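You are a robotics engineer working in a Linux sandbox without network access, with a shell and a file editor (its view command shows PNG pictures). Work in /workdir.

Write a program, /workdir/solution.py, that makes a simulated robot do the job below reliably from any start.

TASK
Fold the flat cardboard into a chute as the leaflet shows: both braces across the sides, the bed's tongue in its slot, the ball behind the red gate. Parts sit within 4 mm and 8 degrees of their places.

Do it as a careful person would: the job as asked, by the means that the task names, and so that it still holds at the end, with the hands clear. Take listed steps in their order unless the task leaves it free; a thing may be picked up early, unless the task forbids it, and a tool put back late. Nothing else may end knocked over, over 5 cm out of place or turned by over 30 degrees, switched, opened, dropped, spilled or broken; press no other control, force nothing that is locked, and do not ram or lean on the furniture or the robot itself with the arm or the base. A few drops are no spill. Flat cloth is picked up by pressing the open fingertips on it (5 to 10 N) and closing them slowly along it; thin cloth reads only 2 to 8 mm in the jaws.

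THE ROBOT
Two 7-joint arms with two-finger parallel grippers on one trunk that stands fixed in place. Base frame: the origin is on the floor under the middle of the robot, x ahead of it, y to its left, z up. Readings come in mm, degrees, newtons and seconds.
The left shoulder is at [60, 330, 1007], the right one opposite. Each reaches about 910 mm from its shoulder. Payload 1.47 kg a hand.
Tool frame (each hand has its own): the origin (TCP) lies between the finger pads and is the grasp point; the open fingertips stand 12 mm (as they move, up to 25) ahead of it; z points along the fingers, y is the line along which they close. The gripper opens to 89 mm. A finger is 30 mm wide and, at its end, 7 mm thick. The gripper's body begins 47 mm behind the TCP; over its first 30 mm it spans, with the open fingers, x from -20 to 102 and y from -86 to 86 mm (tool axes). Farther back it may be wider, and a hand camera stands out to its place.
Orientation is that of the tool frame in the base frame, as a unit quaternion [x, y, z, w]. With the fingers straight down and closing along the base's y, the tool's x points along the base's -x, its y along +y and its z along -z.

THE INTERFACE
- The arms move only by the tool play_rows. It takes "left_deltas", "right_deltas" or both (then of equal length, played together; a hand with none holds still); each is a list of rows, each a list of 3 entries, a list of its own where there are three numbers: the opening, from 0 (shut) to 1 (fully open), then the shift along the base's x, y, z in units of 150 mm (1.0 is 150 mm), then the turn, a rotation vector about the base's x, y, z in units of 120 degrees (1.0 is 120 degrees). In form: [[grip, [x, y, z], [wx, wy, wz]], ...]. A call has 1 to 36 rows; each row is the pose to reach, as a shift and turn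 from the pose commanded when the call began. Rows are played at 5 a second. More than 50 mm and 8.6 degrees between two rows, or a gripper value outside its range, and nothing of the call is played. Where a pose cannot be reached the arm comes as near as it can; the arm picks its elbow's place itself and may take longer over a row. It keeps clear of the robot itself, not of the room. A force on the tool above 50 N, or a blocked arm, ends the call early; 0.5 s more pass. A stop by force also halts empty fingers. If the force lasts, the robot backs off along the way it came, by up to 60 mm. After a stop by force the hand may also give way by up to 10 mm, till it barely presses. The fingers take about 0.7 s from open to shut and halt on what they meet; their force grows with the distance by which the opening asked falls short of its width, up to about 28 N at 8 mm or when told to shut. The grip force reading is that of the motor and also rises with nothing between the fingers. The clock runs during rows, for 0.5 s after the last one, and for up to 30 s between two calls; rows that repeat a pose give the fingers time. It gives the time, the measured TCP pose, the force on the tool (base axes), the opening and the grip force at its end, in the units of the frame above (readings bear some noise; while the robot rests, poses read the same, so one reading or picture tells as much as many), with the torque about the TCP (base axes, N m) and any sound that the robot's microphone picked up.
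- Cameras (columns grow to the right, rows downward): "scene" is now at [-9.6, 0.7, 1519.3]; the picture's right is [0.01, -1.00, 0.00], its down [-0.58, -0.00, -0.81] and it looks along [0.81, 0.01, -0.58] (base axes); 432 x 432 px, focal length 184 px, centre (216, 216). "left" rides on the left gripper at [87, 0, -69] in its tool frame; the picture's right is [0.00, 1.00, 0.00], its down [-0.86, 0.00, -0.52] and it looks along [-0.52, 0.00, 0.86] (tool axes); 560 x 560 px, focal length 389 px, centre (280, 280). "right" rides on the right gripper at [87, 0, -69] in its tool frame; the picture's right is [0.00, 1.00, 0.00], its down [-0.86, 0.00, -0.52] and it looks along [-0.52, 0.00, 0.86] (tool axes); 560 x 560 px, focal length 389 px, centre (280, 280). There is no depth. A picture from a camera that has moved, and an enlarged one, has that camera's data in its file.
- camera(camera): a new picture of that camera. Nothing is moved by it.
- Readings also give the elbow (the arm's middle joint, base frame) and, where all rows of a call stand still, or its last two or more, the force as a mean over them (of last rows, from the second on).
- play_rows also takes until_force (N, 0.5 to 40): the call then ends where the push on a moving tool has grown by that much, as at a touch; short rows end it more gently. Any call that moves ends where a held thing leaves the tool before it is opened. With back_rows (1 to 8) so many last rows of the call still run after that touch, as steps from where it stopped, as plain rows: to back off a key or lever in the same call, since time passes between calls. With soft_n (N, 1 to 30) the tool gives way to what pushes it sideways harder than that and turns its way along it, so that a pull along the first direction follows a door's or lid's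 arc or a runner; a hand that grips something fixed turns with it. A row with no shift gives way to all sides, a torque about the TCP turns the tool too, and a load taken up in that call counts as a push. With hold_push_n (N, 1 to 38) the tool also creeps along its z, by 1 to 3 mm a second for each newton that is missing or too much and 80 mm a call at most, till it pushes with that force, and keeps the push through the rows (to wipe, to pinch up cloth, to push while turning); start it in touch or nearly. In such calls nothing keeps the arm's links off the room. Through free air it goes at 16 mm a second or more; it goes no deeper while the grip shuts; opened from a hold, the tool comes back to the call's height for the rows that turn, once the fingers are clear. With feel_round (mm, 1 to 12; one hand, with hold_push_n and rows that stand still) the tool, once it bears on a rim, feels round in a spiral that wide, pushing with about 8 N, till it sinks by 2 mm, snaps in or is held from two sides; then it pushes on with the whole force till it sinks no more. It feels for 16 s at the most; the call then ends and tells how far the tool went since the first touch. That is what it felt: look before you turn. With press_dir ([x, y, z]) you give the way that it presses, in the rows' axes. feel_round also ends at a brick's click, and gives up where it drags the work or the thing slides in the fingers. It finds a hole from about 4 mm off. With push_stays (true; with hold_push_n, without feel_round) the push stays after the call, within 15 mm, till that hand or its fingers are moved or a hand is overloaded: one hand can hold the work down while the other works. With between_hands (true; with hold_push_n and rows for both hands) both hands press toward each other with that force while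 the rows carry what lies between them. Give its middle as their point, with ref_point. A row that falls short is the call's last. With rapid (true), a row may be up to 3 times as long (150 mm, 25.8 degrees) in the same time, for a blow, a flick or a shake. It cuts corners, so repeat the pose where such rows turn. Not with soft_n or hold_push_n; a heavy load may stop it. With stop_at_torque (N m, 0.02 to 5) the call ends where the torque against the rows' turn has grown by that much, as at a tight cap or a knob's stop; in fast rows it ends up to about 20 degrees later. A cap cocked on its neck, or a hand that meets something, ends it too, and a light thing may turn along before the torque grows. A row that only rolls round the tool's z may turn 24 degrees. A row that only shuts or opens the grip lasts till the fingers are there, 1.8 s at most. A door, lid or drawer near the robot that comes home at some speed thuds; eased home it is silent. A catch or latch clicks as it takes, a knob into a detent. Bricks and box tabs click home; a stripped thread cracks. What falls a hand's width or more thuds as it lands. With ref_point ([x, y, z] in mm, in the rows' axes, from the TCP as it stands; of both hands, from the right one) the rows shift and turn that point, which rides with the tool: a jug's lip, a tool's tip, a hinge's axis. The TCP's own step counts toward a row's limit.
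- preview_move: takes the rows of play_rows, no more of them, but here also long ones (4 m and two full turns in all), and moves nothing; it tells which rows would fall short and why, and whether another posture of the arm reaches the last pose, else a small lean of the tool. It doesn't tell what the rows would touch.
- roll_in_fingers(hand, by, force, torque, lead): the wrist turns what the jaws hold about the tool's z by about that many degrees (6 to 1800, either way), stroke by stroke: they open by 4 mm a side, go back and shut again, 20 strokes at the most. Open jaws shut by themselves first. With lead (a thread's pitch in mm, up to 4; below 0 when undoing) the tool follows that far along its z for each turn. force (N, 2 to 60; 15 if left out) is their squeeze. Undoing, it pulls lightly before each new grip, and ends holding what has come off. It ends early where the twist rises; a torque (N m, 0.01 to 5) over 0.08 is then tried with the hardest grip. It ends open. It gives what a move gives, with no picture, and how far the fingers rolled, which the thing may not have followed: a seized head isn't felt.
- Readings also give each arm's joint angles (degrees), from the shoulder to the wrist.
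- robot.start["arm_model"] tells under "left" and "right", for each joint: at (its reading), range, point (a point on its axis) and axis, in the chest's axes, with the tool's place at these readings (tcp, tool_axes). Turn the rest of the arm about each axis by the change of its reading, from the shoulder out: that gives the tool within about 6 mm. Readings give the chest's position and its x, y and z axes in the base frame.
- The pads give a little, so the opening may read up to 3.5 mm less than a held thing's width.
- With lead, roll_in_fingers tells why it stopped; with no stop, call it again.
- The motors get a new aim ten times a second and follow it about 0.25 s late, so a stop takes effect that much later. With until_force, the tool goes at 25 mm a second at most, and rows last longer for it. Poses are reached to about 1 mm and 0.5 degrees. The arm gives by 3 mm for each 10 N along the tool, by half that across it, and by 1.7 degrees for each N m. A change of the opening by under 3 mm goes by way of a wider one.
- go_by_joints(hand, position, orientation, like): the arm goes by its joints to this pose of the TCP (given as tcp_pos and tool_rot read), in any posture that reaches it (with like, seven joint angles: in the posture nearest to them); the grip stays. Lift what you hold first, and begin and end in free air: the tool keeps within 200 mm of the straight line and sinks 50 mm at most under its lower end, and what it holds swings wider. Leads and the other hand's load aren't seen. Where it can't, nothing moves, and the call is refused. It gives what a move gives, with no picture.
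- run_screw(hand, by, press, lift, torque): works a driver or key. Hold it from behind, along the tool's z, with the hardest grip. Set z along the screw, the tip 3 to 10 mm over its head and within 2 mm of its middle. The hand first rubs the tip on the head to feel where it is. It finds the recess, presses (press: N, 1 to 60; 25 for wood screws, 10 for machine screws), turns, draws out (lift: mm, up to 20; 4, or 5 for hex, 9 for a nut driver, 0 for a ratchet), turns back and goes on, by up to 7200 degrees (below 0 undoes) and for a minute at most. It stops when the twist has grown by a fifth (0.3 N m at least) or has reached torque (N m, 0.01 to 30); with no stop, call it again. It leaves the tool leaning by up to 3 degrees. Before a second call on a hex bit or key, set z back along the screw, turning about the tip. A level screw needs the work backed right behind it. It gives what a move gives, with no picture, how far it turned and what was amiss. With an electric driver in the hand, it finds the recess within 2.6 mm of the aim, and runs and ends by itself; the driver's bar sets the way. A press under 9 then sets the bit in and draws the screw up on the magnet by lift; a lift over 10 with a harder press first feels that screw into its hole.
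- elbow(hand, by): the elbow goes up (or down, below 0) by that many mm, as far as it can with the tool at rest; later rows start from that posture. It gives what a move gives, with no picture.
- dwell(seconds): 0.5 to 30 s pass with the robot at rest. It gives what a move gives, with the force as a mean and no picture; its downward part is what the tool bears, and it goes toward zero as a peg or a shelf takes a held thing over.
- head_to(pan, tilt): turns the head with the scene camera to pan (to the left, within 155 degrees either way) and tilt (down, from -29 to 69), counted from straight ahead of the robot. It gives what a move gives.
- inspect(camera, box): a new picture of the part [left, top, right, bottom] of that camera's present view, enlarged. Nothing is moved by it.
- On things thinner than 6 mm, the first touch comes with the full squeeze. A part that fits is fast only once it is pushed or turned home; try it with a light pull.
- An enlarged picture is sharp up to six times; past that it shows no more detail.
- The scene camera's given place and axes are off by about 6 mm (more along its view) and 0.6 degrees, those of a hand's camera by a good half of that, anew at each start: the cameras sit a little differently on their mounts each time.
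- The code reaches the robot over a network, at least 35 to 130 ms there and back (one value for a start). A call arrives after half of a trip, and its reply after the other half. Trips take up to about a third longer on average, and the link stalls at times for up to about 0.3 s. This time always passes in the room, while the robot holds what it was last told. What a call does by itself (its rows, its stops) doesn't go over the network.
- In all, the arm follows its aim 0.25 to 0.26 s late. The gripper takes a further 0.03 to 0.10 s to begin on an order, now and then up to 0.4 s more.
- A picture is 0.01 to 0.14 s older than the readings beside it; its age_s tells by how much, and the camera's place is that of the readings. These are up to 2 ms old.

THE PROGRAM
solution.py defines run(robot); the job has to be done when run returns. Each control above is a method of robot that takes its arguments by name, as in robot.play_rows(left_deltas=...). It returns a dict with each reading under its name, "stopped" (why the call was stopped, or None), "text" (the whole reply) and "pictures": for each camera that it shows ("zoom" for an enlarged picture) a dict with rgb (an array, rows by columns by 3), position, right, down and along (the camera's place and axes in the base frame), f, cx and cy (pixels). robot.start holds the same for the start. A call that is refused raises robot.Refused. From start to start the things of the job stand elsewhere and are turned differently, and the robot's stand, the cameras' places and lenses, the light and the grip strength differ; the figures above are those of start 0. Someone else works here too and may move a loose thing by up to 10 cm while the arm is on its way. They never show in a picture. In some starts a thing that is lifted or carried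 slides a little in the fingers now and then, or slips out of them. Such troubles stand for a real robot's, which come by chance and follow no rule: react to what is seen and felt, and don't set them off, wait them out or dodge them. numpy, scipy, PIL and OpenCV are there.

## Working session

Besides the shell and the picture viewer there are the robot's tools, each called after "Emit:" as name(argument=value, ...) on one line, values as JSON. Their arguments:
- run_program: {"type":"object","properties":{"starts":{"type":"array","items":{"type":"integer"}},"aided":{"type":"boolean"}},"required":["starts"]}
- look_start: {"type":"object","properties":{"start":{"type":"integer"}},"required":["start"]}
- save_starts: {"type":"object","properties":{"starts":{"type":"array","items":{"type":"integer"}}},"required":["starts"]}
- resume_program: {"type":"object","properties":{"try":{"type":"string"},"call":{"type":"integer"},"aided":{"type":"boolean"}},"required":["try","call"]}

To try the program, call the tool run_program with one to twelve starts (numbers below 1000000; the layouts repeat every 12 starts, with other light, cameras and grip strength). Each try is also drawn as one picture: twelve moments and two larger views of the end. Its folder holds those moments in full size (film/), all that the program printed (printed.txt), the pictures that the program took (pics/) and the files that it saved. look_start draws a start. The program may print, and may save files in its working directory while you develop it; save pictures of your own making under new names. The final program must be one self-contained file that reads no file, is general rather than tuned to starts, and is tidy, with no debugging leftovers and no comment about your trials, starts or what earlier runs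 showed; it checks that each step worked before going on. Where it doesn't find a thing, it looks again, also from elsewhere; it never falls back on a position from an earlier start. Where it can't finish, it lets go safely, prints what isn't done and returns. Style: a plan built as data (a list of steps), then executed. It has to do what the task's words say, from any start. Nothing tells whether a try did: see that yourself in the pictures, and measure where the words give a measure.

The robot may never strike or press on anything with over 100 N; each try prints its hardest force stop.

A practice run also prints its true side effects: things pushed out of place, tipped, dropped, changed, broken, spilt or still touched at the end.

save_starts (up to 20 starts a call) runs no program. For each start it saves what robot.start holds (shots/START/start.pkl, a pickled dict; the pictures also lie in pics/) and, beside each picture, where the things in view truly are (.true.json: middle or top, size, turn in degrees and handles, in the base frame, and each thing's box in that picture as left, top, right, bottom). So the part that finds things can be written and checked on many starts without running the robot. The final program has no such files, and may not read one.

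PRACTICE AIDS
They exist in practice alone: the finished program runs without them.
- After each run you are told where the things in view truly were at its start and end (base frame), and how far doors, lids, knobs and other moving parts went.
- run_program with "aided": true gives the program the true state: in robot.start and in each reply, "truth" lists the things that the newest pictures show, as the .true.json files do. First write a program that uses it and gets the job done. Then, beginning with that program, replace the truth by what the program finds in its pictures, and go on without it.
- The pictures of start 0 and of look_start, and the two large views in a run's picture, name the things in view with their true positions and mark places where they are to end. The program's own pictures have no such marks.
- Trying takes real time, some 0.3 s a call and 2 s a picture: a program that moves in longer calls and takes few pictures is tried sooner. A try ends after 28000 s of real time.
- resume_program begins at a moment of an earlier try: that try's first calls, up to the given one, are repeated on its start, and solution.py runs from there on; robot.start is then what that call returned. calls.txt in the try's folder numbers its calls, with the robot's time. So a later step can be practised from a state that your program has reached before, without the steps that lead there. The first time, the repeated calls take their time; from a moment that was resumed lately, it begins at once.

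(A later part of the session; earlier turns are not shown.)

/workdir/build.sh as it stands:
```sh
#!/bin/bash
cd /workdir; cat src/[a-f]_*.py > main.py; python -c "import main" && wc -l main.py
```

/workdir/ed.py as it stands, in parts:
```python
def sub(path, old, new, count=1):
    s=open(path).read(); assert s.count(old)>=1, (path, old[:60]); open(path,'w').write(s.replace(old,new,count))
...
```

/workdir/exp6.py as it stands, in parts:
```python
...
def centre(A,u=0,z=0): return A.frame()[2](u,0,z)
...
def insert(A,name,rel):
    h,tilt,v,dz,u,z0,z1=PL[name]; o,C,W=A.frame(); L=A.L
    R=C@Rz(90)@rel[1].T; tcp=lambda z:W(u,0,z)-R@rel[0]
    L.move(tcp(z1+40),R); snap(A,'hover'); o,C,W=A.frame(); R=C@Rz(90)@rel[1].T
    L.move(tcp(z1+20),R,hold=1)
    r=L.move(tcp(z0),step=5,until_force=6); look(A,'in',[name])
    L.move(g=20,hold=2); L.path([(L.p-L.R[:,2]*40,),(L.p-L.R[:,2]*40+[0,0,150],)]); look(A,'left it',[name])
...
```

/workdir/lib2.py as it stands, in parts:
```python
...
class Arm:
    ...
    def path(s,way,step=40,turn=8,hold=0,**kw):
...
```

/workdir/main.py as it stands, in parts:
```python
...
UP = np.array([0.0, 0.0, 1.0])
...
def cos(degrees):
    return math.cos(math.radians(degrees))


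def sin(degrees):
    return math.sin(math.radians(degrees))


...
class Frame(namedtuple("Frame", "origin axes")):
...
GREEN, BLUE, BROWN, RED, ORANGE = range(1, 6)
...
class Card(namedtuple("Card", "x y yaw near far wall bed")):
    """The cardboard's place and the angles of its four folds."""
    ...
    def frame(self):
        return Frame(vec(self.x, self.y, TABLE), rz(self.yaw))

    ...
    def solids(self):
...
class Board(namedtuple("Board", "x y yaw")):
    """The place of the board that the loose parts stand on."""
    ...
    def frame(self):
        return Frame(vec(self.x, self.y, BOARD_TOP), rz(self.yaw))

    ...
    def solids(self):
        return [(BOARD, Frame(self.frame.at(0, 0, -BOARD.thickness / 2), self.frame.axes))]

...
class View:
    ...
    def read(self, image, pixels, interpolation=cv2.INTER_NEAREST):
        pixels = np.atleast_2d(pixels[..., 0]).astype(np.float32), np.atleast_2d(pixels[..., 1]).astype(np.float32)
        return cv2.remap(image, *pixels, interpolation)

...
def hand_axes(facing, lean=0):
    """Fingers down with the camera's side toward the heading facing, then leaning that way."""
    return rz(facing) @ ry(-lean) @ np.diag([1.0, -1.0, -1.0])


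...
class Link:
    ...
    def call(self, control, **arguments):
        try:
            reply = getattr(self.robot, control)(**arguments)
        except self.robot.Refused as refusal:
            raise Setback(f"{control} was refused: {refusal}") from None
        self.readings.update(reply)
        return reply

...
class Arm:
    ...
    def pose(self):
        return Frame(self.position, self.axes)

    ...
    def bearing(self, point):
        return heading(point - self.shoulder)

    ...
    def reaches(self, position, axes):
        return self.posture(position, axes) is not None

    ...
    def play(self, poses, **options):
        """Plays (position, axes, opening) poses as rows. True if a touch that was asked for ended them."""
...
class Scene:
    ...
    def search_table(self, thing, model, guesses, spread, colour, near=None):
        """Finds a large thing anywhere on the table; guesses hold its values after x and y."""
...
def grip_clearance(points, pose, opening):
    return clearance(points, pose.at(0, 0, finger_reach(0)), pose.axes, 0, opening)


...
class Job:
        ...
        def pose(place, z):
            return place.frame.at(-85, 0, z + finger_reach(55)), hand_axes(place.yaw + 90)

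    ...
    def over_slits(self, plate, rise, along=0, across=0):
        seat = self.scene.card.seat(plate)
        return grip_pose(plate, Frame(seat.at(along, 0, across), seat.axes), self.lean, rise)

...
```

```bash
cd /workdir && cp -r src src_071 && awk 'length>120 {print FILENAME":"FNR": "length": "$0}' src/*.py; python -m pyflakes main.py 2>&1 | head; python - <<'E'
import re,ast
s=open('main.py').read()
t=ast.parse(s)
names=set()
for n in ast.walk(t):
    if isinstance(n,(ast.FunctionDef,ast.ClassDef)): names.add(n.name)
for n in t.body:
    if isinstance(n,ast.Assign):
        for x in ast.walk(n.targets[0]):
            if isinstance(x,ast.Name): names.add(x.id)
for n in sorted(names):
    if len(re.findall(r'\b'+n+r'\b',s))<2: print('unused',n)
E
cat ed.py; cat sol_dev.py; cat dev.py
```

```text
src/b_vision.py:171: 123:     weights = np.maximum(fall - 0.5 * fall[np.arange(len(peak)), peak, None], 0) * (abs(offsets - offsets[peak, None]) < 2)
src/c_arm.py:130: 123:             reply = self.link.call("go_by_joints", hand=self.name, position=position.tolist(), like=list(map(float, like)),
src/d_eye.py:77: 122:         place, first = self.search_table("cardboard", flat, [(yaw,) for yaw in range(-150, -29, 30)], (20, 20, 12), BROWN)
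src/d_eye.py:111: 126:             return [(shape, Frame(frame.origin + UP * values[3], frame.axes)) for shape, frame in Board(*values[:3]).solids()]
src/d_eye.py:138: 122:                 guesses = [Card(*self.search_table("cardboard", self.chute_solids, shapes, wide, BROWN, frame.origin)[0])]
src/e_job.py:537: 122:         """Lowers the plate as far as the hand has room, trying beside the spot where it stops short. True if it is in."""
src/e_job.py:539: 122:         lowest = next((rise for rise in range(40) if grip_clearance(obstacles, self.over_slits(plate, rise), 16) > 2), 40)
src/e_job.py:599: 121:             left.play([(*pose(centre[0] - r * cos(a), centre[1] + r * sin(a) - drop), 6) for a, r in zip(angles, radii)])
src/e_job.py:663: 127:         ways = [hand_axes(left.bearing(ball) + swing, lean) for swing in (0, 30, -30, 60, -60, 90) for lean in (25, 35, 45, 0)]
src/e_job.py:665: 123:         axes = next((way for way in ways if all(left.reaches(ball - way[:, 2] * back, way) for back in (110, 0))), ways[0])
python3.13: No module named pyflakes
unused run
def sub(path, old, new, count=1):
    s=open(path).read(); assert s.count(old)>=1, (path, old[:60]); open(path,'w').write(s.replace(old,new,count))
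def between(path, start, end, new):
    s=open(path).read(); i=s.index(start); j=s.index(end,i); open(path,'w').write(s[:i]+new+s[j:])
A,B,C,D,E=['src/'+n for n in('a_geometry.py','b_vision.py','c_arm.py','d_eye.py','e_job.py')]
import sys; sys.path.insert(0,'/workdir')
from dev import run
# development wrapper: logs calls, fits and truth
import sys,time,pickle,traceback
sys.path.insert(0,'/workdir')
import numpy as np
import main as M
np.set_printoptions(precision=1,suppress=True,linewidth=200)
T={}; SHOTS=[]; JOB=[]
def f1(x): return '['+' '.join('%.1f'%v for v in x)+']'
def tcard():
    k=T.get('fold-up chute'); g=lambda n:T.get('fold-up chute '+n,{}).get('now',0)
    return np.array([*k['centre'][:2],k['yaw'],g('near side'),g('far side'),g('back wall'),g('long bed')]) if k else np.zeros(7)
def install(robot):
    sys.stdout=open('log.txt','w',buffering=1); sys.stderr=sys.stdout
    N=[0]; K=np.zeros(5)
    call=M.Link.call
    def c(s,control,**a):
        try: r=call(s,control,**a)
        except M.Setback as e: print('  REFUSED',e); raise
        N[0]+=1
        for t in r.get('truth',[]): T[t['name']]=t
        if r.get('stopped') and 'as much as' not in r['stopped']: print('  STOP #%d'%N[0],r['stopped'][:110])
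        for l in r['text'].split('\n'):
            if 'reach' in l or 'heard' in l: print('  ! #%d'%N[0],l[:140])
        for h in('left','right'):
            if np.linalg.norm(r.get(h+'_wrist_force',0))>36: print('  FORCE #%d'%N[0],h,r[h+'_wrist_force'])
        if control=='camera':
            j=JOB[0]; now=np.r_[tcard()[:3],T.get('small parts board',{}).get('centre',[0,0])[:2]]
            if min(tcard()[3:5])>55 and abs(now-K).max()>5 and K.any(): print('Moved #%d'%N[0],f1(now-K))
            K[:]=now
        if control=='camera': SHOTS.append((N[0],r['pictures']['left'],dict(T),JOB[0].scene.mount.copy()))
        return r
    M.Link.call=c
    ini=M.Job.__init__
    def i(s,r): ini(s,r); JOB.append(s)
    M.Job.__init__=i
    ref=M.refine
    def rf(model,start,spread,views,looks,*a,**k):
        f=ref(model,start,spread,views,looks,*a,**k); v=f.values; who=[x.name for x in traceback.extract_stack()[:-1] if x.name not in('fit','ft','fit_card','<genexpr>','<listcomp>')][-1]
        e=''
        if 'card' in who and len(v)==7 or who=='search_table' and len(v)==7: e='err '+f1(v-tcard())
        elif who=='find_flat_card': e='err '+f1(v[:3]-tcard()[:3])
        elif who=='fit_ball' and 'orange ball' in T: e='err '+f1(v-T['orange ball']['centre'])
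        elif who=='fit_plate':
            n=[p.name for p in M.PLATES if p.shape is model(v)[0][0]][0]
            if n in T: e=n+' err '+f1(v[:3]-T[n]['centre'])
        f.__class__; TXT[id(f)]='  #%d %s %s %s s%.2f n%d%s'%(N[0],who,f1(v),e,f.support,f.count,'' if f.good else ' BAD'); KEEP.append(f)
        if not DEPTH: print(TXT[id(f)])
        return f
    M.refine=rf; TXT={}; KEEP=[]; DEPTH=[]; fi=M.fit
    def ft(*a,**k):
        DEPTH.append(1); f=fi(*a,**k); DEPTH.pop(); print(TXT[id(f)]); return f
    M.fit=ft
    co=M.carry_out
    def carry(job,step):
        print('== #%d t=%.0f %s'%(N[0],job.link.readings['time'],step.name)); return co(job,step)
    M.carry_out=carry
    touch=M.Arm.touch
    def tc(s,p,*a,**k):
        r=touch(s,p,*a,**k); print('  #%d touch %s %s left %s w%.1f'%(N[0],s.name,r,f1(s.measured-p),s.width)); return r
    M.Arm.touch=tc
    play=M.Arm.play
    def pl(s,poses,**k):
        try:
            r=play(s,poses,**k)
            if len(poses)==36 and s.opening==6:
                for t in s.link.robot.camera(camera='scene').get('truth',[]): T[t['name']]=t
                print('  sweep',f1(tcard()))
            return r
        except M.Setback as e:
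            print('  #%d play failed %s miss %s F %s joints %s'%(N[0],s.name,f1(s.measured-poses[-1][0]),s.link.readings[s.name+'_wrist_force'],s.link.readings[s.name+'_joint angles'])); raise
    M.Arm.play=pl
CHOICES={'tall brace':[0,1,1,2,3],'low brace':[0,1,1,2,3],'red gate':[0,1,1,2,3]}
def drops(seed,share=1.0):
    """Opens the left fingers once per part somewhere on its way, to practise the recovery."""
    rng=np.random.default_rng(seed); plan={k:(rng.choice(c),rng.uniform(*((.5,1.1) if c==[2] else (0,1.1)))) for k,c in CHOICES.items() if rng.random()<share}; n={}
    play=M.Arm.play
    def pl(s,poses,**k):
        j=JOB[0]; name='ball' if j.held is M.BALL else getattr(j.held,'name',None)
        if s is j.left and name in plan and np.linalg.norm(poses[-1][0]-s.position)>28 and not k:
            n[name]=n.get(name,-1)+1
            if n[name]==plan[name][0]:
                cut=poses[:max(1,int(len(poses)*plan.pop(name)[1]))]; p=cut[-1]
                try: play(s,cut[:-1]+[(p[0],p[1],55 if name=='ball' else 14)]*3); play(s,[(p[0],p[1],p[2])]*3)
                except M.Setback: pass
                print('DEV DROP',name,n[name],f1(s.position)); raise M.Setback('dev drop')
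        return play(s,poses,**k)
    M.Arm.play=pl
def trace():
    for name in('take_upright','lay_out','hand_over'):
        def wrap(f,name=name):
            def g(s,*a):
                fr=[x for x in a if isinstance(x,M.Frame)][0]; gs=[x for x in a if isinstance(x,M.Grasp)]
                if 1:
                    print('Do',name,*[x.name for x in a if hasattr(x,'name')],f1(fr.origin),'up',np.round(fr.axes[:,1],2),'nz %.2f'%fr.axes[2,2],*['w%.0f'%x.width for x in gs])
                return f(s,*a)
            return g
        setattr(M.Job,name,wrap(getattr(M.Job,name)))
    fo=M.Job.fish_out
    def g3(s,p): print('Do fish_out',p.name,T[p.name]['centre']); return fo(s,p)
    M.Job.fish_out=g3
    so=M.Job.slide_out
    def g2(s,arm,f,stroke,drawn): print('Do slide_out',arm.name,f1(f.tips),f1(stroke),drawn); return so(s,arm,f,stroke,drawn)
    M.Job.slide_out=g2
DROP=1
def finish(): pickle.dump(SHOTS,open('shots.pkl','wb'))
def run(robot):
    install(robot); trace()
    if DROP: drops(int(abs(robot.start['left_tcp_pos'][0]*1000+robot.start['right_tcp_pos'][1]*77+float(np.sum(robot.start['pictures']['left']['rgb'][::50,::50])))),DROP)
    try: M.run(robot)
    finally: finish()

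def resume(robot,folder,call,step):
    """A job in the state that the earlier try had at the start of a step."""
    S=[s for s in pickle.load(open(f'/workdir/runs/{folder}/shots.pkl','rb')) if s[0]<=call]
    n=int(folder.split('start')[1])
    st=dict(robot.start)
    if 'arm_model' not in st:
        s0=pickle.load(open('/workdir/shots/%d/start.pkl'%(n%12),'rb')); st['arm_model']=s0['arm_model']
    class R:
        start=st; Refused=robot.Refused
        def __getattr__(s,k): return getattr(robot,k)
    install(robot); T.update(S[-1][2])
    job=M.Job(R()); sc=job.scene; sc.mount=S[-1][3]; sc.card=M.Card(*tcard())
    b=T['small parts board']; sc.board=M.Board(*b['centre'][:2],b['yaw']+90)
    job.work_place=M.Card(550,max(sc.card.y,sc.board.left_edge+M.WORK_GAP+130),-90,0,0,0,0) if step<4 else sc.card
    names=[s.name for s in M.PLAN[:step]]
    sc.fitted=[p for p in M.PLATES if 'fit the '+p.name in names]; sc.standing=[p for p in M.PLATES if p not in sc.fitted]
    job.right_station=M.RIGHT_PARKED if np.linalg.norm(job.right.position-M.RIGHT_PARKED[0])<20 else M.RIGHT_READY
    for a in job.left,job.right:
        if a.opening<2: a.opening=0
    return job
def look(job,tag,cam='left',parts=()):
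    r=job.link.robot.camera(camera=cam)
    for t in r.get('truth',[]): T[t['name']]=t
    SHOTS.append((1000+len(SHOTS),r['pictures'][cam],dict(T),job.scene.mount.copy())); q=job.link.readings
    print('  >%d %s'%(SHOTS[-1][0],tag),'L',q['left_tcp_pos'],q['left_wrist_force'],q['left_ft_torque'],q['left_width'],'R',q['right_wrist_force'],q['right_width'],f1(tcard()),*[(T[p]['centre'],T[p].get('yaw'),T[p].get('tilt')) for p in parts if p in T])
```

```bash
cd /workdir && cat > /tmp/tidy.py <<'EOF'
import sys; sys.path.insert(0,'/workdir')
from ed import *
sub(B,'''    weights = np.maximum(fall - 0.5 * fall[np.arange(len(peak)), peak, None], 0) * (abs(offsets - offsets[peak, None]) < 2)
''','''    near_peak = abs(offsets - offsets[peak, None]) < 2
    weights = np.maximum(fall - 0.5 * fall[np.arange(len(peak)), peak, None], 0) * near_peak
''')
sub(C,'''            reply = self.link.call("go_by_joints", hand=self.name, position=position.tolist(), like=list(map(float, like)),
                                   orientation=Rotation.from_matrix(axes).as_quat().tolist())
''','''            reply = self.link.call("go_by_joints", hand=self.name, position=position.tolist(),
                                   orientation=Rotation.from_matrix(axes).as_quat().tolist(),
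                                   like=list(map(float, like)))
''')
sub(D,'''        place, first = self.search_table("cardboard", flat, [(yaw,) for yaw in range(-150, -29, 30)], (20, 20, 12), BROWN)
''','''        yaws = [(yaw,) for yaw in range(-150, -29, 30)]
        place, first = self.search_table("cardboard", flat, yaws, (20, 20, 12), BROWN)
''')
sub(D,'''            return [(shape, Frame(frame.origin + UP * values[3], frame.axes)) for shape, frame in Board(*values[:3]).solids()]
''','''            lying = Board(*values[:3]).solids()
            return [(shape, Frame(frame.origin + UP * values[3], frame.axes)) for shape, frame in lying]
''')
sub(D,'''                guesses = [Card(*self.search_table("cardboard", self.chute_solids, shapes, wide, BROWN, frame.origin)[0])]
''','''                values, _ = self.search_table("cardboard", self.chute_solids, shapes, wide, BROWN, frame.origin)
                guesses = [Card(*values)]
''')
sub(E,'''        """Lowers the plate as far as the hand has room, trying beside the spot where it stops short. True if it is in."""
''','''        """Lowers the plate as far as the hand has room, trying to each side where it stops short. True if it is in."""
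''')
sub(E,'''        lowest = next((rise for rise in range(40) if grip_clearance(obstacles, self.over_slits(plate, rise), 16) > 2), 40)
''','''        roomy = (rise for rise in range(40) if grip_clearance(obstacles, self.over_slits(plate, rise), 16) > 2)
        lowest = next(roomy, 40)
''')
sub(E,'''            left.play([(*pose(centre[0] - r * cos(a), centre[1] + r * sin(a) - drop), 6) for a, r in zip(angles, radii)])
''','''            u, z = centre
            left.play([(*pose(u - r * cos(a), z + r * sin(a) - drop), 6) for a, r in zip(angles, radii)])
''')
sub(E,'''        ways = [hand_axes(left.bearing(ball) + swing, lean) for swing in (0, 30, -30, 60, -60, 90) for lean in (25, 35, 45, 0)]
''','''        ways = [hand_axes(left.bearing(ball) + swing, lean)
                for swing in (0, 30, -30, 60, -60, 90) for lean in (25, 35, 45, 0)]
''')
sub(E,'''        axes = next((way for way in ways if all(left.reaches(ball - way[:, 2] * back, way) for back in (110, 0))), ways[0])
''','''        reached = (way for way in ways if all(left.reaches(ball - way[:, 2] * back, way) for back in (110, 0)))
        axes = next(reached, ways[0])
''')
EOF
python /tmp/tidy.py && ./build.sh && awk 'length>120 {print FNR": "length}' main.py; cp main.py solution.py; md5sum solution.py
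```

```text
1696 main.py
86496b124b5a40a09cbf5387a8c1e343  solution.py
```

Emit:
run_program(starts=[48,49,50,51,52,53,54,55,56,57,58,59], aided=false)

```text
start 48: the program ran to its end; ended at 603 s after 328 calls; force stops 0; side effects: none; picture: runs/072_start48/film.png
truly, at the start (base frame, mm): fold-up chute middle [684.0, 202.0, 741.0], turned -98.0 degrees; tall brace middle [709.0, -68.0, 785.0], turned -2.0 degrees; low brace middle [717.0, 2.0, 767.0], turned -2.0 degrees; red gate middle [587.0, 7.0, 784.0], turned -2.0 degrees; orange ball middle [589.0, -63.0, 771.0], turned -92.0 degrees; fold-up chute near side middle [618.0, 235.0, 741.0], turned to 0.0 degrees (shut 90.0, open 0.0); small parts board middle [651.0, -31.0, 751.0], turned -92.0 degrees; fold-up chute back wall middle [707.0, 373.0, 741.0], turned to -0.0 degrees (shut 90.0, open 0.0); yellow towel middle [625.0, -311.0, 768.0]; fold-up chute far side middle [757.0, 217.0, 741.0], turned to 0.0 degrees (shut 90.0, open 0.0); fold-up chute long bed middle [730.0, 542.0, 741.0], turned to 0.0 degrees (shut 109.0, open 0.0)
truly, at the end (base frame, mm): fold-up chute middle [564.0, 319.0, 741.0], turned -91.0 degrees; tall brace middle [566.0, 419.0, 776.0], turned -1.0 degrees; low brace middle [563.0, 308.0, 758.0], turned -1.0 degrees; red gate middle [565.0, 372.0, 837.0], turned -1.0 degrees; orange ball middle [564.0, 396.0, 833.0], turned -50.0 degrees; fold-up chute near side middle [536.0, 344.0, 783.0], turned to 89.0 degrees (shut 90.0, open 0.0); fold-up chute long bed middle [564.0, 325.0, 785.0], turned to 107.2 degrees (shut 109.0, open 0.0); fold-up chute far side middle [593.0, 342.0, 783.0], turned to 89.7 degrees (shut 90.0, open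 0.0); fold-up chute back wall middle [567.0, 447.0, 784.0], turned to 91.7 degrees (shut 90.0, open 0.0); yellow towel middle [625.0, -311.0, 768.0]
truly, parts that move: fold-up chute near side turns from 90 (shut) to 0 (open) degrees: 0 at the start, 0 to 124.7 on the way, 89 at the end; fold-up chute back wall turns from 90 (shut) to 0 (open) degrees: -0 at the start, -0 to 112.2 on the way, 91.7 at the end; fold-up chute far side turns from 90 (shut) to 0 (open) degrees: 0 at the start, 0 to 124.1 on the way, 89.7 at the end; fold-up chute long bed turns from 109 (shut) to 0 (open) degrees: 0 at the start, -2.1 to 107.5 on the way, 107.2 at the end
The chute is built and the ball is behind its gate.

start 49: the program ran to its end; ended at 606 s after 330 calls; force stops 0; side effects: none; picture: runs/072_start49/film.png
truly, at the start (base frame, mm): fold-up chute middle [626.0, 145.0, 741.0], turned -93.0 degrees; tall brace middle [699.0, -169.0, 785.0], turned 1.0 degrees; low brace middle [702.0, -99.0, 767.0], turned 1.0 degrees; red gate middle [572.0, -102.0, 784.0], turned 1.0 degrees; orange ball middle [492.0, -241.0, 761.0], turned 120.0 degrees; fold-up chute near side middle [557.0, 174.0, 741.0], turned to 0.0 degrees (shut 90.0, open 0.0); fold-up chute back wall middle [636.0, 317.0, 741.0], turned to -0.0 degrees (shut 90.0, open 0.0); fold-up chute far side middle [697.0, 166.0, 741.0], turned to 0.0 degrees (shut 90.0, open 0.0); yellow towel middle [575.0, -411.0, 768.0]; small parts board middle [638.0, -136.0, 751.0], turned -89.0 degrees
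truly, at the end (base frame, mm): fold-up chute middle [563.0, 216.0, 741.0], turned -89.0 degrees; tall brace middle [561.0, 317.0, 776.0], turned 1.0 degrees; low brace middle [563.0, 206.0, 758.0], turned 1.0 degrees; red gate middle [560.0, 270.0, 837.0], turned 1.0 degrees; orange ball middle [564.0, 293.0, 833.0], turned -93.0 degrees; fold-up chute near side middle [533.0, 240.0, 783.0], turned to 88.0 degrees (shut 90.0, open 0.0); fold-up chute long bed middle [563.0, 222.0, 785.0], turned to 106.9 degrees (shut 109.0, open 0.0); fold-up chute far side middle [590.0, 241.0, 783.0], turned to 90.7 degrees (shut 90.0, open 0.0); fold-up chute back wall middle [561.0, 345.0, 784.0], turned to 91.9 degrees (shut 90.0, open 0.0); yellow towel middle [575.0, -411.0, 768.0]
truly, parts that move: fold-up chute near side turns from 90 (shut) to 0 (open) degrees: 0 at the start, 0 to 120.2 on the way, 88 at the end; fold-up chute back wall turns from 90 (shut) to 0 (open) degrees: -0 at the start, -0 to 112.2 on the way, 91.9 at the end; fold-up chute far side turns from 90 (shut) to 0 (open) degrees: 0 at the start, 0 to 124.2 on the way, 90.7 at the end; fold-up chute long bed turns from 109 (shut) to 0 (open) degrees: 0 at the start, -2.1 to 107.1 on the way, 106.9 at the end
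The chute is built and the ball is behind its gate.

start 50: the program ran to its end; ended at 636 s after 347 calls; force stops 0; side effects: none; picture: runs/072_start50/film.png
truly, at the start (base frame, mm): fold-up chute middle [604.0, 121.0, 741.0], turned -102.0 degrees; tall brace middle [710.0, -177.0, 785.0], turned -6.0 degrees; low brace middle [723.0, -108.0, 767.0], turned -6.0 degrees; red gate middle [594.0, -94.0, 784.0], turned -6.0 degrees; orange ball middle [591.0, -164.0, 771.0], turned -96.0 degrees; fold-up chute near side middle [540.0, 159.0, 741.0], turned to 0.0 degrees (shut 90.0, open 0.0); small parts board middle [655.0, -136.0, 751.0], turned -96.0 degrees; fold-up chute far side middle [677.0, 131.0, 741.0], turned to 0.0 degrees (shut 90.0, open 0.0); yellow towel middle [575.0, -411.0, 768.0]; fold-up chute back wall middle [639.0, 290.0, 741.0], turned to -0.0 degrees (shut 90.0, open 0.0)
truly, at the end (base frame, mm): fold-up chute middle [564.0, 222.0, 741.0], turned -90.0 degrees; tall brace middle [565.0, 323.0, 776.0], turned 0.0 degrees; low brace middle [564.0, 212.0, 758.0], turned 0.0 degrees; red gate middle [565.0, 276.0, 837.0], turned 0.0 degrees; orange ball middle [562.0, 299.0, 833.0], turned -4.0 degrees; fold-up chute near side middle [536.0, 247.0, 783.0], turned to 89.1 degrees (shut 90.0, open 0.0); fold-up chute long bed middle [564.0, 229.0, 785.0], turned to 107.4 degrees (shut 109.0, open 0.0); fold-up chute far side middle [593.0, 246.0, 783.0], turned to 89.7 degrees (shut 90.0, open 0.0); fold-up chute back wall middle [565.0, 351.0, 784.0], turned to 91.5 degrees (shut 90.0, open 0.0); yellow towel middle [575.0, -411.0, 768.0]
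truly, parts that move: fold-up chute near side turns from 90 (shut) to 0 (open) degrees: 0 at the start, 0 to 124.8 on the way, 89.1 at the end; fold-up chute far side turns from 90 (shut) to 0 (open) degrees: 0 at the start, 0 to 125.4 on the way, 89.7 at the end; fold-up chute back wall turns from 90 (shut) to 0 (open) degrees: -0 at the start, -0 to 112.2 on the way, 91.5 at the end; fold-up chute long bed turns from 109 (shut) to 0 (open) degrees: 0 at the start, -2.2 to 107.7 on the way, 107.4 at the end
slide the cardboard within reach: stopped in row 3 (left hand): the held thing left the tool; the commanded pose is now the measured one
The chute is built and the ball is behind its gate.

start 51: the program ran to its end; ended at 644 s after 343 calls; force stops 0; side effects: none; picture: runs/072_start51/film.png
truly, at the start (base frame, mm): fold-up chute middle [591.0, 131.0, 741.0], turned -109.0 degrees; tall brace middle [729.0, -140.0, 785.0], turned -1.0 degrees; low brace middle [735.0, -70.0, 767.0], turned -1.0 degrees; red gate middle [605.0, -69.0, 784.0], turned -1.0 degrees; orange ball middle [609.0, -139.0, 771.0], turned -95.0 degrees; fold-up chute near side middle [533.0, 176.0, 741.0], turned to 0.0 degrees (shut 90.0, open 0.0); yellow towel middle [575.0, -361.0, 768.0]; small parts board middle [670.0, -104.0, 751.0], turned -91.0 degrees; fold-up chute far side middle [665.0, 132.0, 741.0], turned to 0.0 degrees (shut 90.0, open 0.0); fold-up chute back wall middle [646.0, 294.0, 741.0], turned to -0.0 degrees (shut 90.0, open 0.0)
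truly, at the end (base frame, mm): fold-up chute middle [560.0, 244.0, 741.0], turned -92.0 degrees; tall brace middle [563.0, 344.0, 776.0], turned -2.0 degrees; low brace middle [560.0, 234.0, 758.0], turned -2.0 degrees; red gate middle [562.0, 298.0, 837.0], turned -2.0 degrees; orange ball middle [561.0, 321.0, 833.0], turned -34.0 degrees; fold-up chute near side middle [533.0, 270.0, 783.0], turned to 89.7 degrees (shut 90.0, open 0.0); fold-up chute long bed middle [560.0, 251.0, 785.0], turned to 107.3 degrees (shut 109.0, open 0.0); fold-up chute far side middle [590.0, 268.0, 783.0], turned to 89.0 degrees (shut 90.0, open 0.0); fold-up chute back wall middle [564.0, 373.0, 784.0], turned to 91.7 degrees (shut 90.0, open 0.0); yellow towel middle [575.0, -361.0, 768.0]
truly, parts that move: fold-up chute near side turns from 90 (shut) to 0 (open) degrees: 0 at the start, 0 to 121.1 on the way, 89.7 at the end; fold-up chute far side turns from 90 (shut) to 0 (open) degrees: 0 at the start, 0 to 124.4 on the way, 89 at the end; fold-up chute back wall turns from 90 (shut) to 0 (open) degrees: -0 at the start, -0 to 112.1 on the way, 91.7 at the end; fold-up chute long bed turns from 109 (shut) to 0 (open) degrees: 0 at the start, -2.4 to 107.5 on the way, 107.3 at the end
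slide the cardboard within reach: the check failed
The chute is built and the ball is behind its gate.

start 52: the program ran to its end; ended at 937 s after 511 calls; force stops 0; side effects: none; picture: runs/072_start52/film.png
truly, at the start (base frame, mm): fold-up chute middle [558.0, 240.0, 741.0], turned -93.0 degrees; tall brace middle [611.0, -71.0, 785.0], turned -3.0 degrees; low brace middle [620.0, -1.0, 767.0], turned -3.0 degrees; red gate middle [490.0, 6.0, 784.0], turned -3.0 degrees; orange ball middle [491.0, -64.0, 771.0], turned -93.0 degrees; fold-up chute near side middle [490.0, 269.0, 741.0], turned to 0.0 degrees (shut 90.0, open 0.0); small parts board middle [553.0, -33.0, 751.0], turned -93.0 degrees; yellow towel middle [525.0, -311.0, 768.0]; fold-up chute back wall middle [568.0, 413.0, 741.0], turned to -0.0 degrees (shut 90.0, open 0.0); fold-up chute far side middle [629.0, 261.0, 741.0], turned to 0.0 degrees (shut 90.0, open 0.0)
truly, at the end (base frame, mm): fold-up chute middle [562.0, 315.0, 741.0], turned -91.0 degrees; tall brace middle [564.0, 416.0, 776.0], turned -1.0 degrees; low brace middle [561.0, 305.0, 758.0], turned -1.0 degrees; red gate middle [563.0, 369.0, 837.0], turned -1.0 degrees; orange ball middle [564.0, 392.0, 833.0], turned -47.0 degrees; fold-up chute near side middle [534.0, 341.0, 783.0], turned to 89.0 degrees (shut 90.0, open 0.0); fold-up chute long bed middle [562.0, 322.0, 785.0], turned to 107.1 degrees (shut 109.0, open 0.0); fold-up chute far side middle [591.0, 339.0, 783.0], turned to 89.7 degrees (shut 90.0, open 0.0); fold-up chute back wall middle [565.0, 444.0, 784.0], turned to 91.8 degrees (shut 90.0, open 0.0); yellow towel middle [525.0, -311.0, 768.0]; chute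 leaflet middle [863.0, 252.0, 873.0], turned -81.0 degrees
truly, parts that move: fold-up chute near side turns from 90 (shut) to 0 (open) degrees: 0 at the start, 0 to 125.4 on the way, 89 at the end; fold-up chute back wall turns from 90 (shut) to 0 (open) degrees: -0 at the start, -0 to 112 on the way, 91.8 at the end; fold-up chute far side turns from 90 (shut) to 0 (open) degrees: 0 at the start, 0 to 124.1 on the way, 89.7 at the end; fold-up chute long bed turns from 109 (shut) to 0 (open) degrees: 0 at the start, -2 to 107.4 on the way, 107.1 at the end
fit the low brace: the left hand is empty
The chute is built and the ball is behind its gate.

start 53: the program ran to its end; ended at 987 s after 520 calls; force stops 0; side effects: none; picture: runs/072_start53/film.png
truly, at the start (base frame, mm): fold-up chute middle [643.0, 167.0, 741.0], turned -95.0 degrees; tall brace middle [751.0, -122.0, 785.0], turned 0.0 degrees; low brace middle [756.0, -52.0, 767.0], turned 0.0 degrees; red gate middle [626.0, -53.0, 784.0], turned 0.0 degrees; orange ball middle [631.0, -123.0, 771.0], turned -90.0 degrees; yellow towel middle [575.0, -361.0, 768.0]; small parts board middle [691.0, -88.0, 751.0], turned -90.0 degrees; fold-up chute near side middle [576.0, 198.0, 741.0], turned to 0.0 degrees (shut 90.0, open 0.0); fold-up chute back wall middle [658.0, 339.0, 741.0], turned to -0.0 degrees (shut 90.0, open 0.0); blue t-shirt middle [930.0, -132.0, 771.0]; fold-up chute far side middle [715.0, 186.0, 741.0], turned to 0.0 degrees (shut 90.0, open 0.0); red sock middle [905.0, -337.0, 743.0]
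truly, at the end (base frame, mm): fold-up chute middle [560.0, 256.0, 741.0], turned -92.0 degrees; tall brace middle [564.0, 357.0, 776.0], turned -2.0 degrees; low brace middle [560.0, 245.0, 758.0], turned -2.0 degrees; red gate middle [563.0, 310.0, 837.0], turned -2.0 degrees; orange ball middle [562.0, 333.0, 832.0], turned -83.0 degrees; fold-up chute near side middle [533.0, 281.0, 783.0], turned to 90.0 degrees (shut 90.0, open 0.0); fold-up chute long bed middle [561.0, 265.0, 785.0], turned to 108.9 degrees (shut 109.0, open 0.0); fold-up chute far side middle [590.0, 280.0, 783.0], turned to 88.6 degrees (shut 90.0, open 0.0); fold-up chute back wall middle [565.0, 386.0, 784.0], turned to 90.0 degrees (shut 90.0, open 0.0); yellow towel middle [575.0, -361.0, 768.0]
truly, parts that move: fold-up chute near side turns from 90 (shut) to 0 (open) degrees: 0 at the start, 0 to 123.6 on the way, 90 at the end; fold-up chute back wall turns from 90 (shut) to 0 (open) degrees: -0 at the start, -0 to 112.1 on the way, 90 at the end; fold-up chute far side turns from 90 (shut) to 0 (open) degrees: 0 at the start, 0 to 125.2 on the way, 88.6 at the end; fold-up chute long bed turns from 109 (shut) to 0 (open) degrees: 0 at the start, -2.3 to 108.9 on the way, 108.9 at the end
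fit the tall brace: stopped in row 15 (left hand): the held thing left the tool; the commanded pose is now the measured one
fit the low brace: stopped in row 13 (left hand): the held thing left the tool; the commanded pose is now the measured one
fit the low brace: stopped in row 10 (left hand): the held thing left the tool; the commanded pose is now the measured one
The chute is built and the ball is behind its gate.

start 54: the program ran to its end; ended at 809 s after 442 calls; force stops 0; side effects: none; picture: runs/072_start54/film.png
truly, at the start (base frame, mm): fold-up chute middle [671.0, 174.0, 741.0], turned -95.0 degrees; tall brace middle [713.0, -142.0, 785.0], turned -12.0 degrees; low brace middle [732.0, -75.0, 767.0], turned -12.0 degrees; red gate middle [605.0, -48.0, 784.0], turned -12.0 degrees; orange ball middle [596.0, -118.0, 771.0], turned -102.0 degrees; fold-up chute near side middle [604.0, 204.0, 741.0], turned to 0.0 degrees (shut 90.0, open 0.0); fold-up chute back wall middle [685.0, 346.0, 741.0], turned to -0.0 degrees (shut 90.0, open 0.0); yellow towel middle [625.0, -361.0, 768.0]; fold-up chute far side middle [743.0, 193.0, 741.0], turned to 0.0 degrees (shut 90.0, open 0.0); small parts board middle [662.0, -96.0, 751.0], turned -102.0 degrees; fold-up chute long bed middle [699.0, 515.0, 741.0], turned to 0.0 degrees (shut 109.0, open 0.0)
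truly, at the end (base frame, mm): fold-up chute middle [562.0, 282.0, 741.0], turned -91.0 degrees; tall brace middle [565.0, 383.0, 776.0], turned -1.0 degrees; low brace middle [562.0, 271.0, 758.0], turned -1.0 degrees; red gate middle [564.0, 336.0, 837.0], turned -1.0 degrees; orange ball middle [564.0, 359.0, 833.0], turned -52.0 degrees; fold-up chute near side middle [535.0, 307.0, 783.0], turned to 89.9 degrees (shut 90.0, open 0.0); fold-up chute long bed middle [563.0, 290.0, 785.0], turned to 108.3 degrees (shut 109.0, open 0.0); fold-up chute far side middle [592.0, 306.0, 783.0], turned to 88.9 degrees (shut 90.0, open 0.0); fold-up chute back wall middle [565.0, 412.0, 784.0], turned to 90.6 degrees (shut 90.0, open 0.0); yellow towel middle [625.0, -361.0, 768.0]
truly, parts that move: fold-up chute near side turns from 90 (shut) to 0 (open) degrees: 0 at the start, 0 to 121.8 on the way, 89.9 at the end; fold-up chute back wall turns from 90 (shut) to 0 (open) degrees: -0 at the start, -0 to 112.2 on the way, 90.6 at the end; fold-up chute far side turns from 90 (shut) to 0 (open) degrees: 0 at the start, 0 to 125.9 on the way, 88.9 at the end; fold-up chute long bed turns from 109 (shut) to 0 (open) degrees: 0 at the start, -2.4 to 108.4 on the way, 108.3 at the end
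fit the red gate: stopped in row 12 (left hand): the held thing left the tool; the commanded pose is now the measured one
fit the red gate: the left hand's pinch missed
The chute is built and the ball is behind its gate.

start 55: the program ran to its end; ended at 603 s after 328 calls; force stops 0; side effects: none; picture: runs/072_start55/film.png
truly, at the start (base frame, mm): fold-up chute middle [637.0, 144.0, 741.0], turned -86.0 degrees; tall brace middle [712.0, -179.0, 785.0], turned -3.0 degrees; low brace middle [721.0, -109.0, 767.0], turned -3.0 degrees; red gate middle [591.0, -101.0, 784.0], turned -3.0 degrees; orange ball middle [592.0, -171.0, 771.0], turned -93.0 degrees; fold-up chute near side middle [566.0, 164.0, 741.0], turned to 0.0 degrees (shut 90.0, open 0.0); yellow towel middle [575.0, -411.0, 768.0]; fold-up chute back wall middle [624.0, 317.0, 741.0], turned to -0.0 degrees (shut 90.0, open 0.0); fold-up chute far side middle [705.0, 174.0, 741.0], turned to 0.0 degrees (shut 90.0, open 0.0); small parts board middle [654.0, -140.0, 751.0], turned -93.0 degrees
truly, at the end (base frame, mm): fold-up chute middle [569.0, 216.0, 741.0], turned -91.0 degrees; tall brace middle [571.0, 316.0, 776.0], turned -1.0 degrees; low brace middle [568.0, 205.0, 758.0], turned -1.0 degrees; red gate middle [571.0, 270.0, 837.0], turned -1.0 degrees; orange ball middle [570.0, 293.0, 833.0], turned -115.0 degrees; fold-up chute near side middle [541.0, 241.0, 783.0], turned to 90.3 degrees (shut 90.0, open 0.0); fold-up chute long bed middle [569.0, 224.0, 785.0], turned to 108.2 degrees (shut 109.0, open 0.0); fold-up chute far side middle [598.0, 240.0, 783.0], turned to 88.5 degrees (shut 90.0, open 0.0); fold-up chute back wall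 middle [571.0, 345.0, 784.0], turned to 90.7 degrees (shut 90.0, open 0.0); yellow towel middle [575.0, -411.0, 768.0]; chute leaflet middle [921.0, 182.0, 873.0], turned -99.0 degrees
truly, parts that move: fold-up chute near side turns from 90 (shut) to 0 (open) degrees: 0 at the start, 0 to 122.8 on the way, 90.3 at the end; fold-up chute back wall turns from 90 (shut) to 0 (open) degrees: -0 at the start, -0 to 112.1 on the way, 90.7 at the end; fold-up chute far side turns from 90 (shut) to 0 (open) degrees: 0 at the start, 0 to 123.8 on the way, 88.5 at the end; fold-up chute long bed turns from 109 (shut) to 0 (open) degrees: 0 at the start, -2.2 to 108.2 on the way, 108.2 at the end
The chute is built and the ball is behind its gate.

start 56: the program ran to its end; ended at 833 s after 439 calls; force stops 0; side effects: none; picture: runs/072_start56/film.png
truly, at the start (base frame, mm): fold-up chute middle [601.0, 202.0, 741.0], turned -109.0 degrees; tall brace middle [612.0, -120.0, 785.0], turned -4.0 degrees; low brace middle [621.0, -50.0, 767.0], turned -4.0 degrees; red gate middle [491.0, -42.0, 784.0], turned -4.0 degrees; orange ball middle [492.0, -113.0, 771.0], turned -94.0 degrees; yellow towel middle [525.0, -361.0, 768.0]; small parts board middle [554.0, -81.0, 751.0], turned -94.0 degrees; fold-up chute near side middle [543.0, 247.0, 741.0], turned to 0.0 degrees (shut 90.0, open 0.0); fold-up chute far side middle [676.0, 203.0, 741.0], turned to 0.0 degrees (shut 90.0, open 0.0); fold-up chute back wall middle [656.0, 365.0, 741.0], turned to -0.0 degrees (shut 90.0, open 0.0)
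truly, at the end (base frame, mm): fold-up chute middle [564.0, 272.0, 741.0], turned -94.0 degrees; tall brace middle [570.0, 372.0, 776.0], turned -4.0 degrees; low brace middle [563.0, 262.0, 758.0], turned -4.0 degrees; red gate middle [567.0, 327.0, 837.0], turned -4.0 degrees; orange ball middle [569.0, 349.0, 833.0], turned -42.0 degrees; fold-up chute near side middle [537.0, 299.0, 783.0], turned to 88.9 degrees (shut 90.0, open 0.0); fold-up chute long bed middle [564.0, 280.0, 785.0], turned to 107.9 degrees (shut 109.0, open 0.0); fold-up chute far side middle [594.0, 295.0, 783.0], turned to 89.8 degrees (shut 90.0, open 0.0); fold-up chute back wall middle [572.0, 401.0, 784.0], turned to 91.0 degrees (shut 90.0, open 0.0); yellow towel middle [525.0, -361.0, 768.0]; chute leaflet middle [884.0, 193.0, 873.0], turned -93.0 degrees
truly, parts that move: fold-up chute near side turns from 90 (shut) to 0 (open) degrees: 0 at the start, 0 to 120.2 on the way, 88.9 at the end; fold-up chute far side turns from 90 (shut) to 0 (open) degrees: 0 at the start, 0 to 129 on the way, 89.8 at the end; fold-up chute back wall turns from 90 (shut) to 0 (open) degrees: -0 at the start, -0 to 112 on the way, 91 at the end; fold-up chute long bed turns from 109 (shut) to 0 (open) degrees: 0 at the start, -2.2 to 108.1 on the way, 107.9 at the end
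slide the cardboard within reach: the check failed
fit the tall brace: the left hand is empty
The chute is built and the ball is behind its gate.

start 57: the program ran to its end; ended at 644 s after 351 calls; force stops 0; side effects: none; picture: runs/072_start57/film.png
truly, at the start (base frame, mm): fold-up chute middle [649.0, 67.0, 741.0], turned -92.0 degrees; tall brace middle [705.0, -220.0, 785.0], turned 9.0 degrees; low brace middle [699.0, -150.0, 767.0], turned 9.0 degrees; red gate middle [571.0, -171.0, 784.0], turned 9.0 degrees; orange ball middle [587.0, -239.0, 771.0], turned -81.0 degrees; small parts board middle [641.0, -195.0, 751.0], turned -81.0 degrees; fold-up chute near side middle [580.0, 95.0, 741.0], turned to 0.0 degrees (shut 90.0, open 0.0); yellow towel middle [625.0, -461.0, 768.0]
truly, at the end (base frame, mm): fold-up chute middle [559.0, 175.0, 741.0], turned -92.0 degrees; tall brace middle [564.0, 275.0, 776.0], turned -2.0 degrees; low brace middle [559.0, 164.0, 758.0], turned -2.0 degrees; red gate middle [561.0, 229.0, 837.0], turned -2.0 degrees; orange ball middle [562.0, 252.0, 833.0], turned -54.0 degrees; fold-up chute near side middle [532.0, 201.0, 783.0], turned to 89.0 degrees (shut 90.0, open 0.0); fold-up chute long bed middle [560.0, 181.0, 785.0], turned to 107.0 degrees (shut 109.0, open 0.0); fold-up chute far side middle [588.0, 198.0, 783.0], turned to 89.7 degrees (shut 90.0, open 0.0); fold-up chute back wall middle [565.0, 303.0, 784.0], turned to 91.9 degrees (shut 90.0, open 0.0)
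truly, parts that move: fold-up chute near side turns from 90 (shut) to 0 (open) degrees: 0 at the start, 0 to 120.8 on the way, 89 at the end; fold-up chute long bed turns from 109 (shut) to 0 (open) degrees: 0 at the start, -2.2 to 107.2 on the way, 107 at the end; fold-up chute back wall turns from 90 (shut) to 0 (open) degrees: -0 at the start, -0 to 112.2 on the way, 91.9 at the end; fold-up chute far side turns from 90 (shut) to 0 (open) degrees: 0 at the start, 0 to 125.7 on the way, 89.7 at the end
slide the cardboard within reach: the check failed
fit the red gate: the left hand fell short
The chute is built and the ball is behind its gate.

start 58: the program ran to its end; ended at 605 s after 332 calls; force stops 0; side effects: none; picture: runs/072_start58/film.png
truly, at the start (base frame, mm): fold-up chute middle [623.0, 192.0, 741.0], turned -88.0 degrees; tall brace middle [662.0, -77.0, 785.0], turned -2.0 degrees; low brace middle [670.0, -7.0, 767.0], turned -2.0 degrees; red gate middle [540.0, -2.0, 784.0], turned -2.0 degrees; orange ball middle [542.0, -72.0, 771.0], turned -92.0 degrees; fold-up chute near side middle [552.0, 215.0, 741.0], turned to 0.0 degrees (shut 90.0, open 0.0); fold-up chute back wall middle [617.0, 365.0, 741.0], turned to -0.0 degrees (shut 90.0, open 0.0); fold-up chute far side middle [692.0, 219.0, 741.0], turned to 0.0 degrees (shut 90.0, open 0.0); small parts board middle [603.0, -40.0, 751.0], turned -92.0 degrees; yellow towel middle [575.0, -311.0, 768.0]
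truly, at the end (base frame, mm): fold-up chute middle [560.0, 308.0, 741.0], turned -91.0 degrees; tall brace middle [563.0, 409.0, 776.0], turned -1.0 degrees; low brace middle [560.0, 297.0, 758.0], turned -1.0 degrees; red gate middle [563.0, 362.0, 837.0], turned -1.0 degrees; orange ball middle [562.0, 385.0, 832.0], turned -46.0 degrees; fold-up chute near side middle [533.0, 333.0, 783.0], turned to 90.3 degrees (shut 90.0, open 0.0); fold-up chute long bed middle [560.0, 317.0, 785.0], turned to 109.0 degrees (shut 109.0, open 0.0); fold-up chute far side middle [590.0, 332.0, 783.0], turned to 88.4 degrees (shut 90.0, open 0.0); fold-up chute back wall middle [563.0, 438.0, 784.0], turned to 89.9 degrees (shut 90.0, open 0.0); yellow towel middle [575.0, -311.0, 768.0]
truly, parts that move: fold-up chute near side turns from 90 (shut) to 0 (open) degrees: 0 at the start, 0 to 124.8 on the way, 90.3 at the end; fold-up chute back wall turns from 90 (shut) to 0 (open) degrees: -0 at the start, -0 to 112.2 on the way, 89.9 at the end; fold-up chute far side turns from 90 (shut) to 0 (open) degrees: 0 at the start, 0 to 122.3 on the way, 88.4 at the end; fold-up chute long bed turns from 109 (shut) to 0 (open) degrees: 0 at the start, -2.2 to 109 on the way, 109 at the end
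The chute is built and the ball is behind its gate.

start 59: the program ran to its end; ended at 605 s after 329 calls; force stops 0; side effects: none; picture: runs/072_start59/film.png
truly, at the start (base frame, mm): fold-up chute middle [716.0, 161.0, 741.0], turned -91.0 degrees; tall brace middle [726.0, -132.0, 785.0], turned -8.0 degrees; low brace middle [741.0, -63.0, 767.0], turned -8.0 degrees; red gate middle [613.0, -45.0, 784.0], turned -8.0 degrees; orange ball middle [608.0, -115.0, 771.0], turned -98.0 degrees; yellow towel middle [625.0, -361.0, 768.0]; small parts board middle [672.0, -89.0, 751.0], turned -98.0 degrees; fold-up chute near side middle [647.0, 187.0, 741.0], turned to 0.0 degrees (shut 90.0, open 0.0); fold-up chute back wall middle [720.0, 333.0, 741.0], turned to -0.0 degrees (shut 90.0, open 0.0); fold-up chute far side middle [786.0, 184.0, 741.0], turned to 0.0 degrees (shut 90.0, open 0.0); blue t-shirt middle [980.0, -132.0, 771.0]; red sock middle [955.0, -337.0, 743.0]; fold-up chute long bed middle [724.0, 503.0, 741.0], turned to 0.0 degrees (shut 109.0, open 0.0)
truly, at the end (base frame, mm): fold-up chute middle [568.0, 277.0, 741.0], turned -89.0 degrees; tall brace middle [567.0, 377.0, 776.0], turned 1.0 degrees; low brace middle [568.0, 266.0, 758.0], turned 1.0 degrees; red gate middle [569.0, 331.0, 837.0], turned 1.0 degrees; orange ball middle [566.0, 354.0, 833.0], turned -45.0 degrees; fold-up chute near side middle [540.0, 301.0, 783.0], turned to 90.7 degrees (shut 90.0, open 0.0); fold-up chute long bed middle [568.0, 285.0, 785.0], turned to 108.5 degrees (shut 109.0, open 0.0); fold-up chute far side middle [597.0, 302.0, 783.0], turned to 88.1 degrees (shut 90.0, open 0.0); fold-up chute back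 wall middle [566.0, 407.0, 784.0], turned to 90.5 degrees (shut 90.0, open 0.0); yellow towel middle [625.0, -361.0, 768.0]
truly, parts that move: fold-up chute near side turns from 90 (shut) to 0 (open) degrees: 0 at the start, 0 to 125.7 on the way, 90.7 at the end; fold-up chute back wall turns from 90 (shut) to 0 (open) degrees: -0 at the start, -0 to 112 on the way, 90.5 at the end; fold-up chute far side turns from 90 (shut) to 0 (open) degrees: 0 at the start, 0 to 122.3 on the way, 88.1 at the end; fold-up chute long bed turns from 109 (shut) to 0 (open) degrees: 0 at the start, -2.1 to 108.6 on the way, 108.5 at the end
The chute is built and the ball is behind its gate.
```

```bash
cd /workdir && ls runs/072_start53 runs/072_start53/film | head -40; cat > /tmp/chk.py <<'EOF'
import numpy as np
# start: chute x,y,yaw; tall; low; gate; ball
D={48:[(564,319,-91),(566,419,776,-1),(563,308,758,-1),(565,372,837,-1),(564,396,833)],
49:[(563,216,-89),(561,317,776,1),(563,206,758,1),(560,270,837,1),(564,293,833)],
50:[(564,222,-90),(565,323,776,0),(564,212,758,0),(565,276,837,0),(562,299,833)],
51:[(560,244,-92),(563,344,776,-2),(560,234,758,-2),(562,298,837,-2),(561,321,833)],
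52:[(562,315,-91),(564,416,776,-1),(561,305,758,-1),(563,369,837,-1),(564,392,833)],
53:[(560,256,-92),(564,357,776,-2),(560,245,758,-2),(563,310,837,-2),(562,333,832)],
54:[(562,282,-91),(565,383,776,-1),(562,271,758,-1),(564,336,837,-1),(564,359,833)],
55:[(569,216,-91),(571,316,776,-1),(568,205,758,-1),(571,270,837,-1),(570,293,833)],
56:[(564,272,-94),(570,372,776,-4),(563,262,758,-4),(567,327,837,-4),(569,349,833)],
57:[(559,175,-92),(564,275,776,-2),(559,164,758,-2),(561,229,837,-2),(562,252,833)],
58:[(560,308,-91),(563,409,776,-1),(560,297,758,-1),(563,362,837,-1),(562,385,832)],
59:[(568,277,-89),(567,377,776,1),(568,266,758,1),(569,331,837,1),(566,354,833)]}
for k,(c,*ps) in D.items():
    a=np.radians(c[2]);u=np.array([np.cos(a),np.sin(a)]);v=np.array([-u[1],u[0]])
    o=[]
    for p,s in zip(ps,(-100,10,-55,-77)):
        d=np.array(p[:2])-c[:2]; o.append('(%5.1f %5.1f z%d)'%(d@u-s,d@v,p[2]))
    print(k,*o,[p[3]-90-c[2] for p in ps[:3]])
EOF
python /tmp/chk.py
```

```text
runs/072_start53:
calls.txt
film
film.png
pics
printed.txt
solution.py

runs/072_start53/film:
00_0s.png
01_39s.png
02_64s.png
03_106s.png
04_158s.png
05_247s.png
06_307s.png
07_432s.png
08_602s.png
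09_791s.png
10_880s.png
11_987s.png
48 ( -0.0   0.3 z776) (  1.0  -0.8 z758) (  2.0   0.1 z837) (  0.0  -1.3 z833) [0, 0, 0]
49 ( -1.0  -0.2 z776) ( -0.0  -0.2 z758) (  1.0  -2.1 z837) (  0.0   2.3 z833) [0, 0, 0]
50 ( -1.0   1.0 z776) (  0.0  -0.0 z758) (  1.0   1.0 z837) (  0.0  -2.0 z833) [0, 0, 0]
51 ( -0.0  -0.5 z776) ( -0.0   0.3 z758) (  1.0   0.1 z837) (  0.0  -1.7 z833) [0, 0, 0]
52 ( -1.0   0.2 z776) (  0.0  -0.8 z758) (  1.0   0.1 z837) ( -0.0   0.7 z833) [0, 0, 0]
53 ( -1.1   0.5 z776) (  1.0   0.4 z758) (  0.9   1.1 z837) ( -0.0  -0.7 z832) [0, 0, 0]
54 ( -1.0   1.2 z776) (  1.0   0.2 z758) (  1.0   1.1 z837) ( -0.0   0.7 z833) [0, 0, 0]
55 ( -0.0   0.3 z776) (  1.0  -0.8 z758) (  1.0   1.1 z837) ( -0.0  -0.3 z833) [0, 0, 0]
56 ( -0.2  -1.0 z776) (  0.0  -0.3 z758) ( -0.1  -0.8 z837) ( -0.2  -0.4 z833) [0, 0, 0]
57 ( -0.1   1.5 z776) (  1.0   0.4 z758) (  1.0   0.1 z837) ( -0.1   0.3 z833) [0, 0, 0]
58 ( -1.0   1.2 z776) (  1.0   0.2 z758) (  1.0   2.1 z837) ( -0.0   0.7 z832) [0, 0, 0]
59 ( -0.0   0.7 z776) (  1.0  -0.2 z758) (  1.0   1.9 z837) ( -0.0  -0.7 z833) [0, 0, 0]
```

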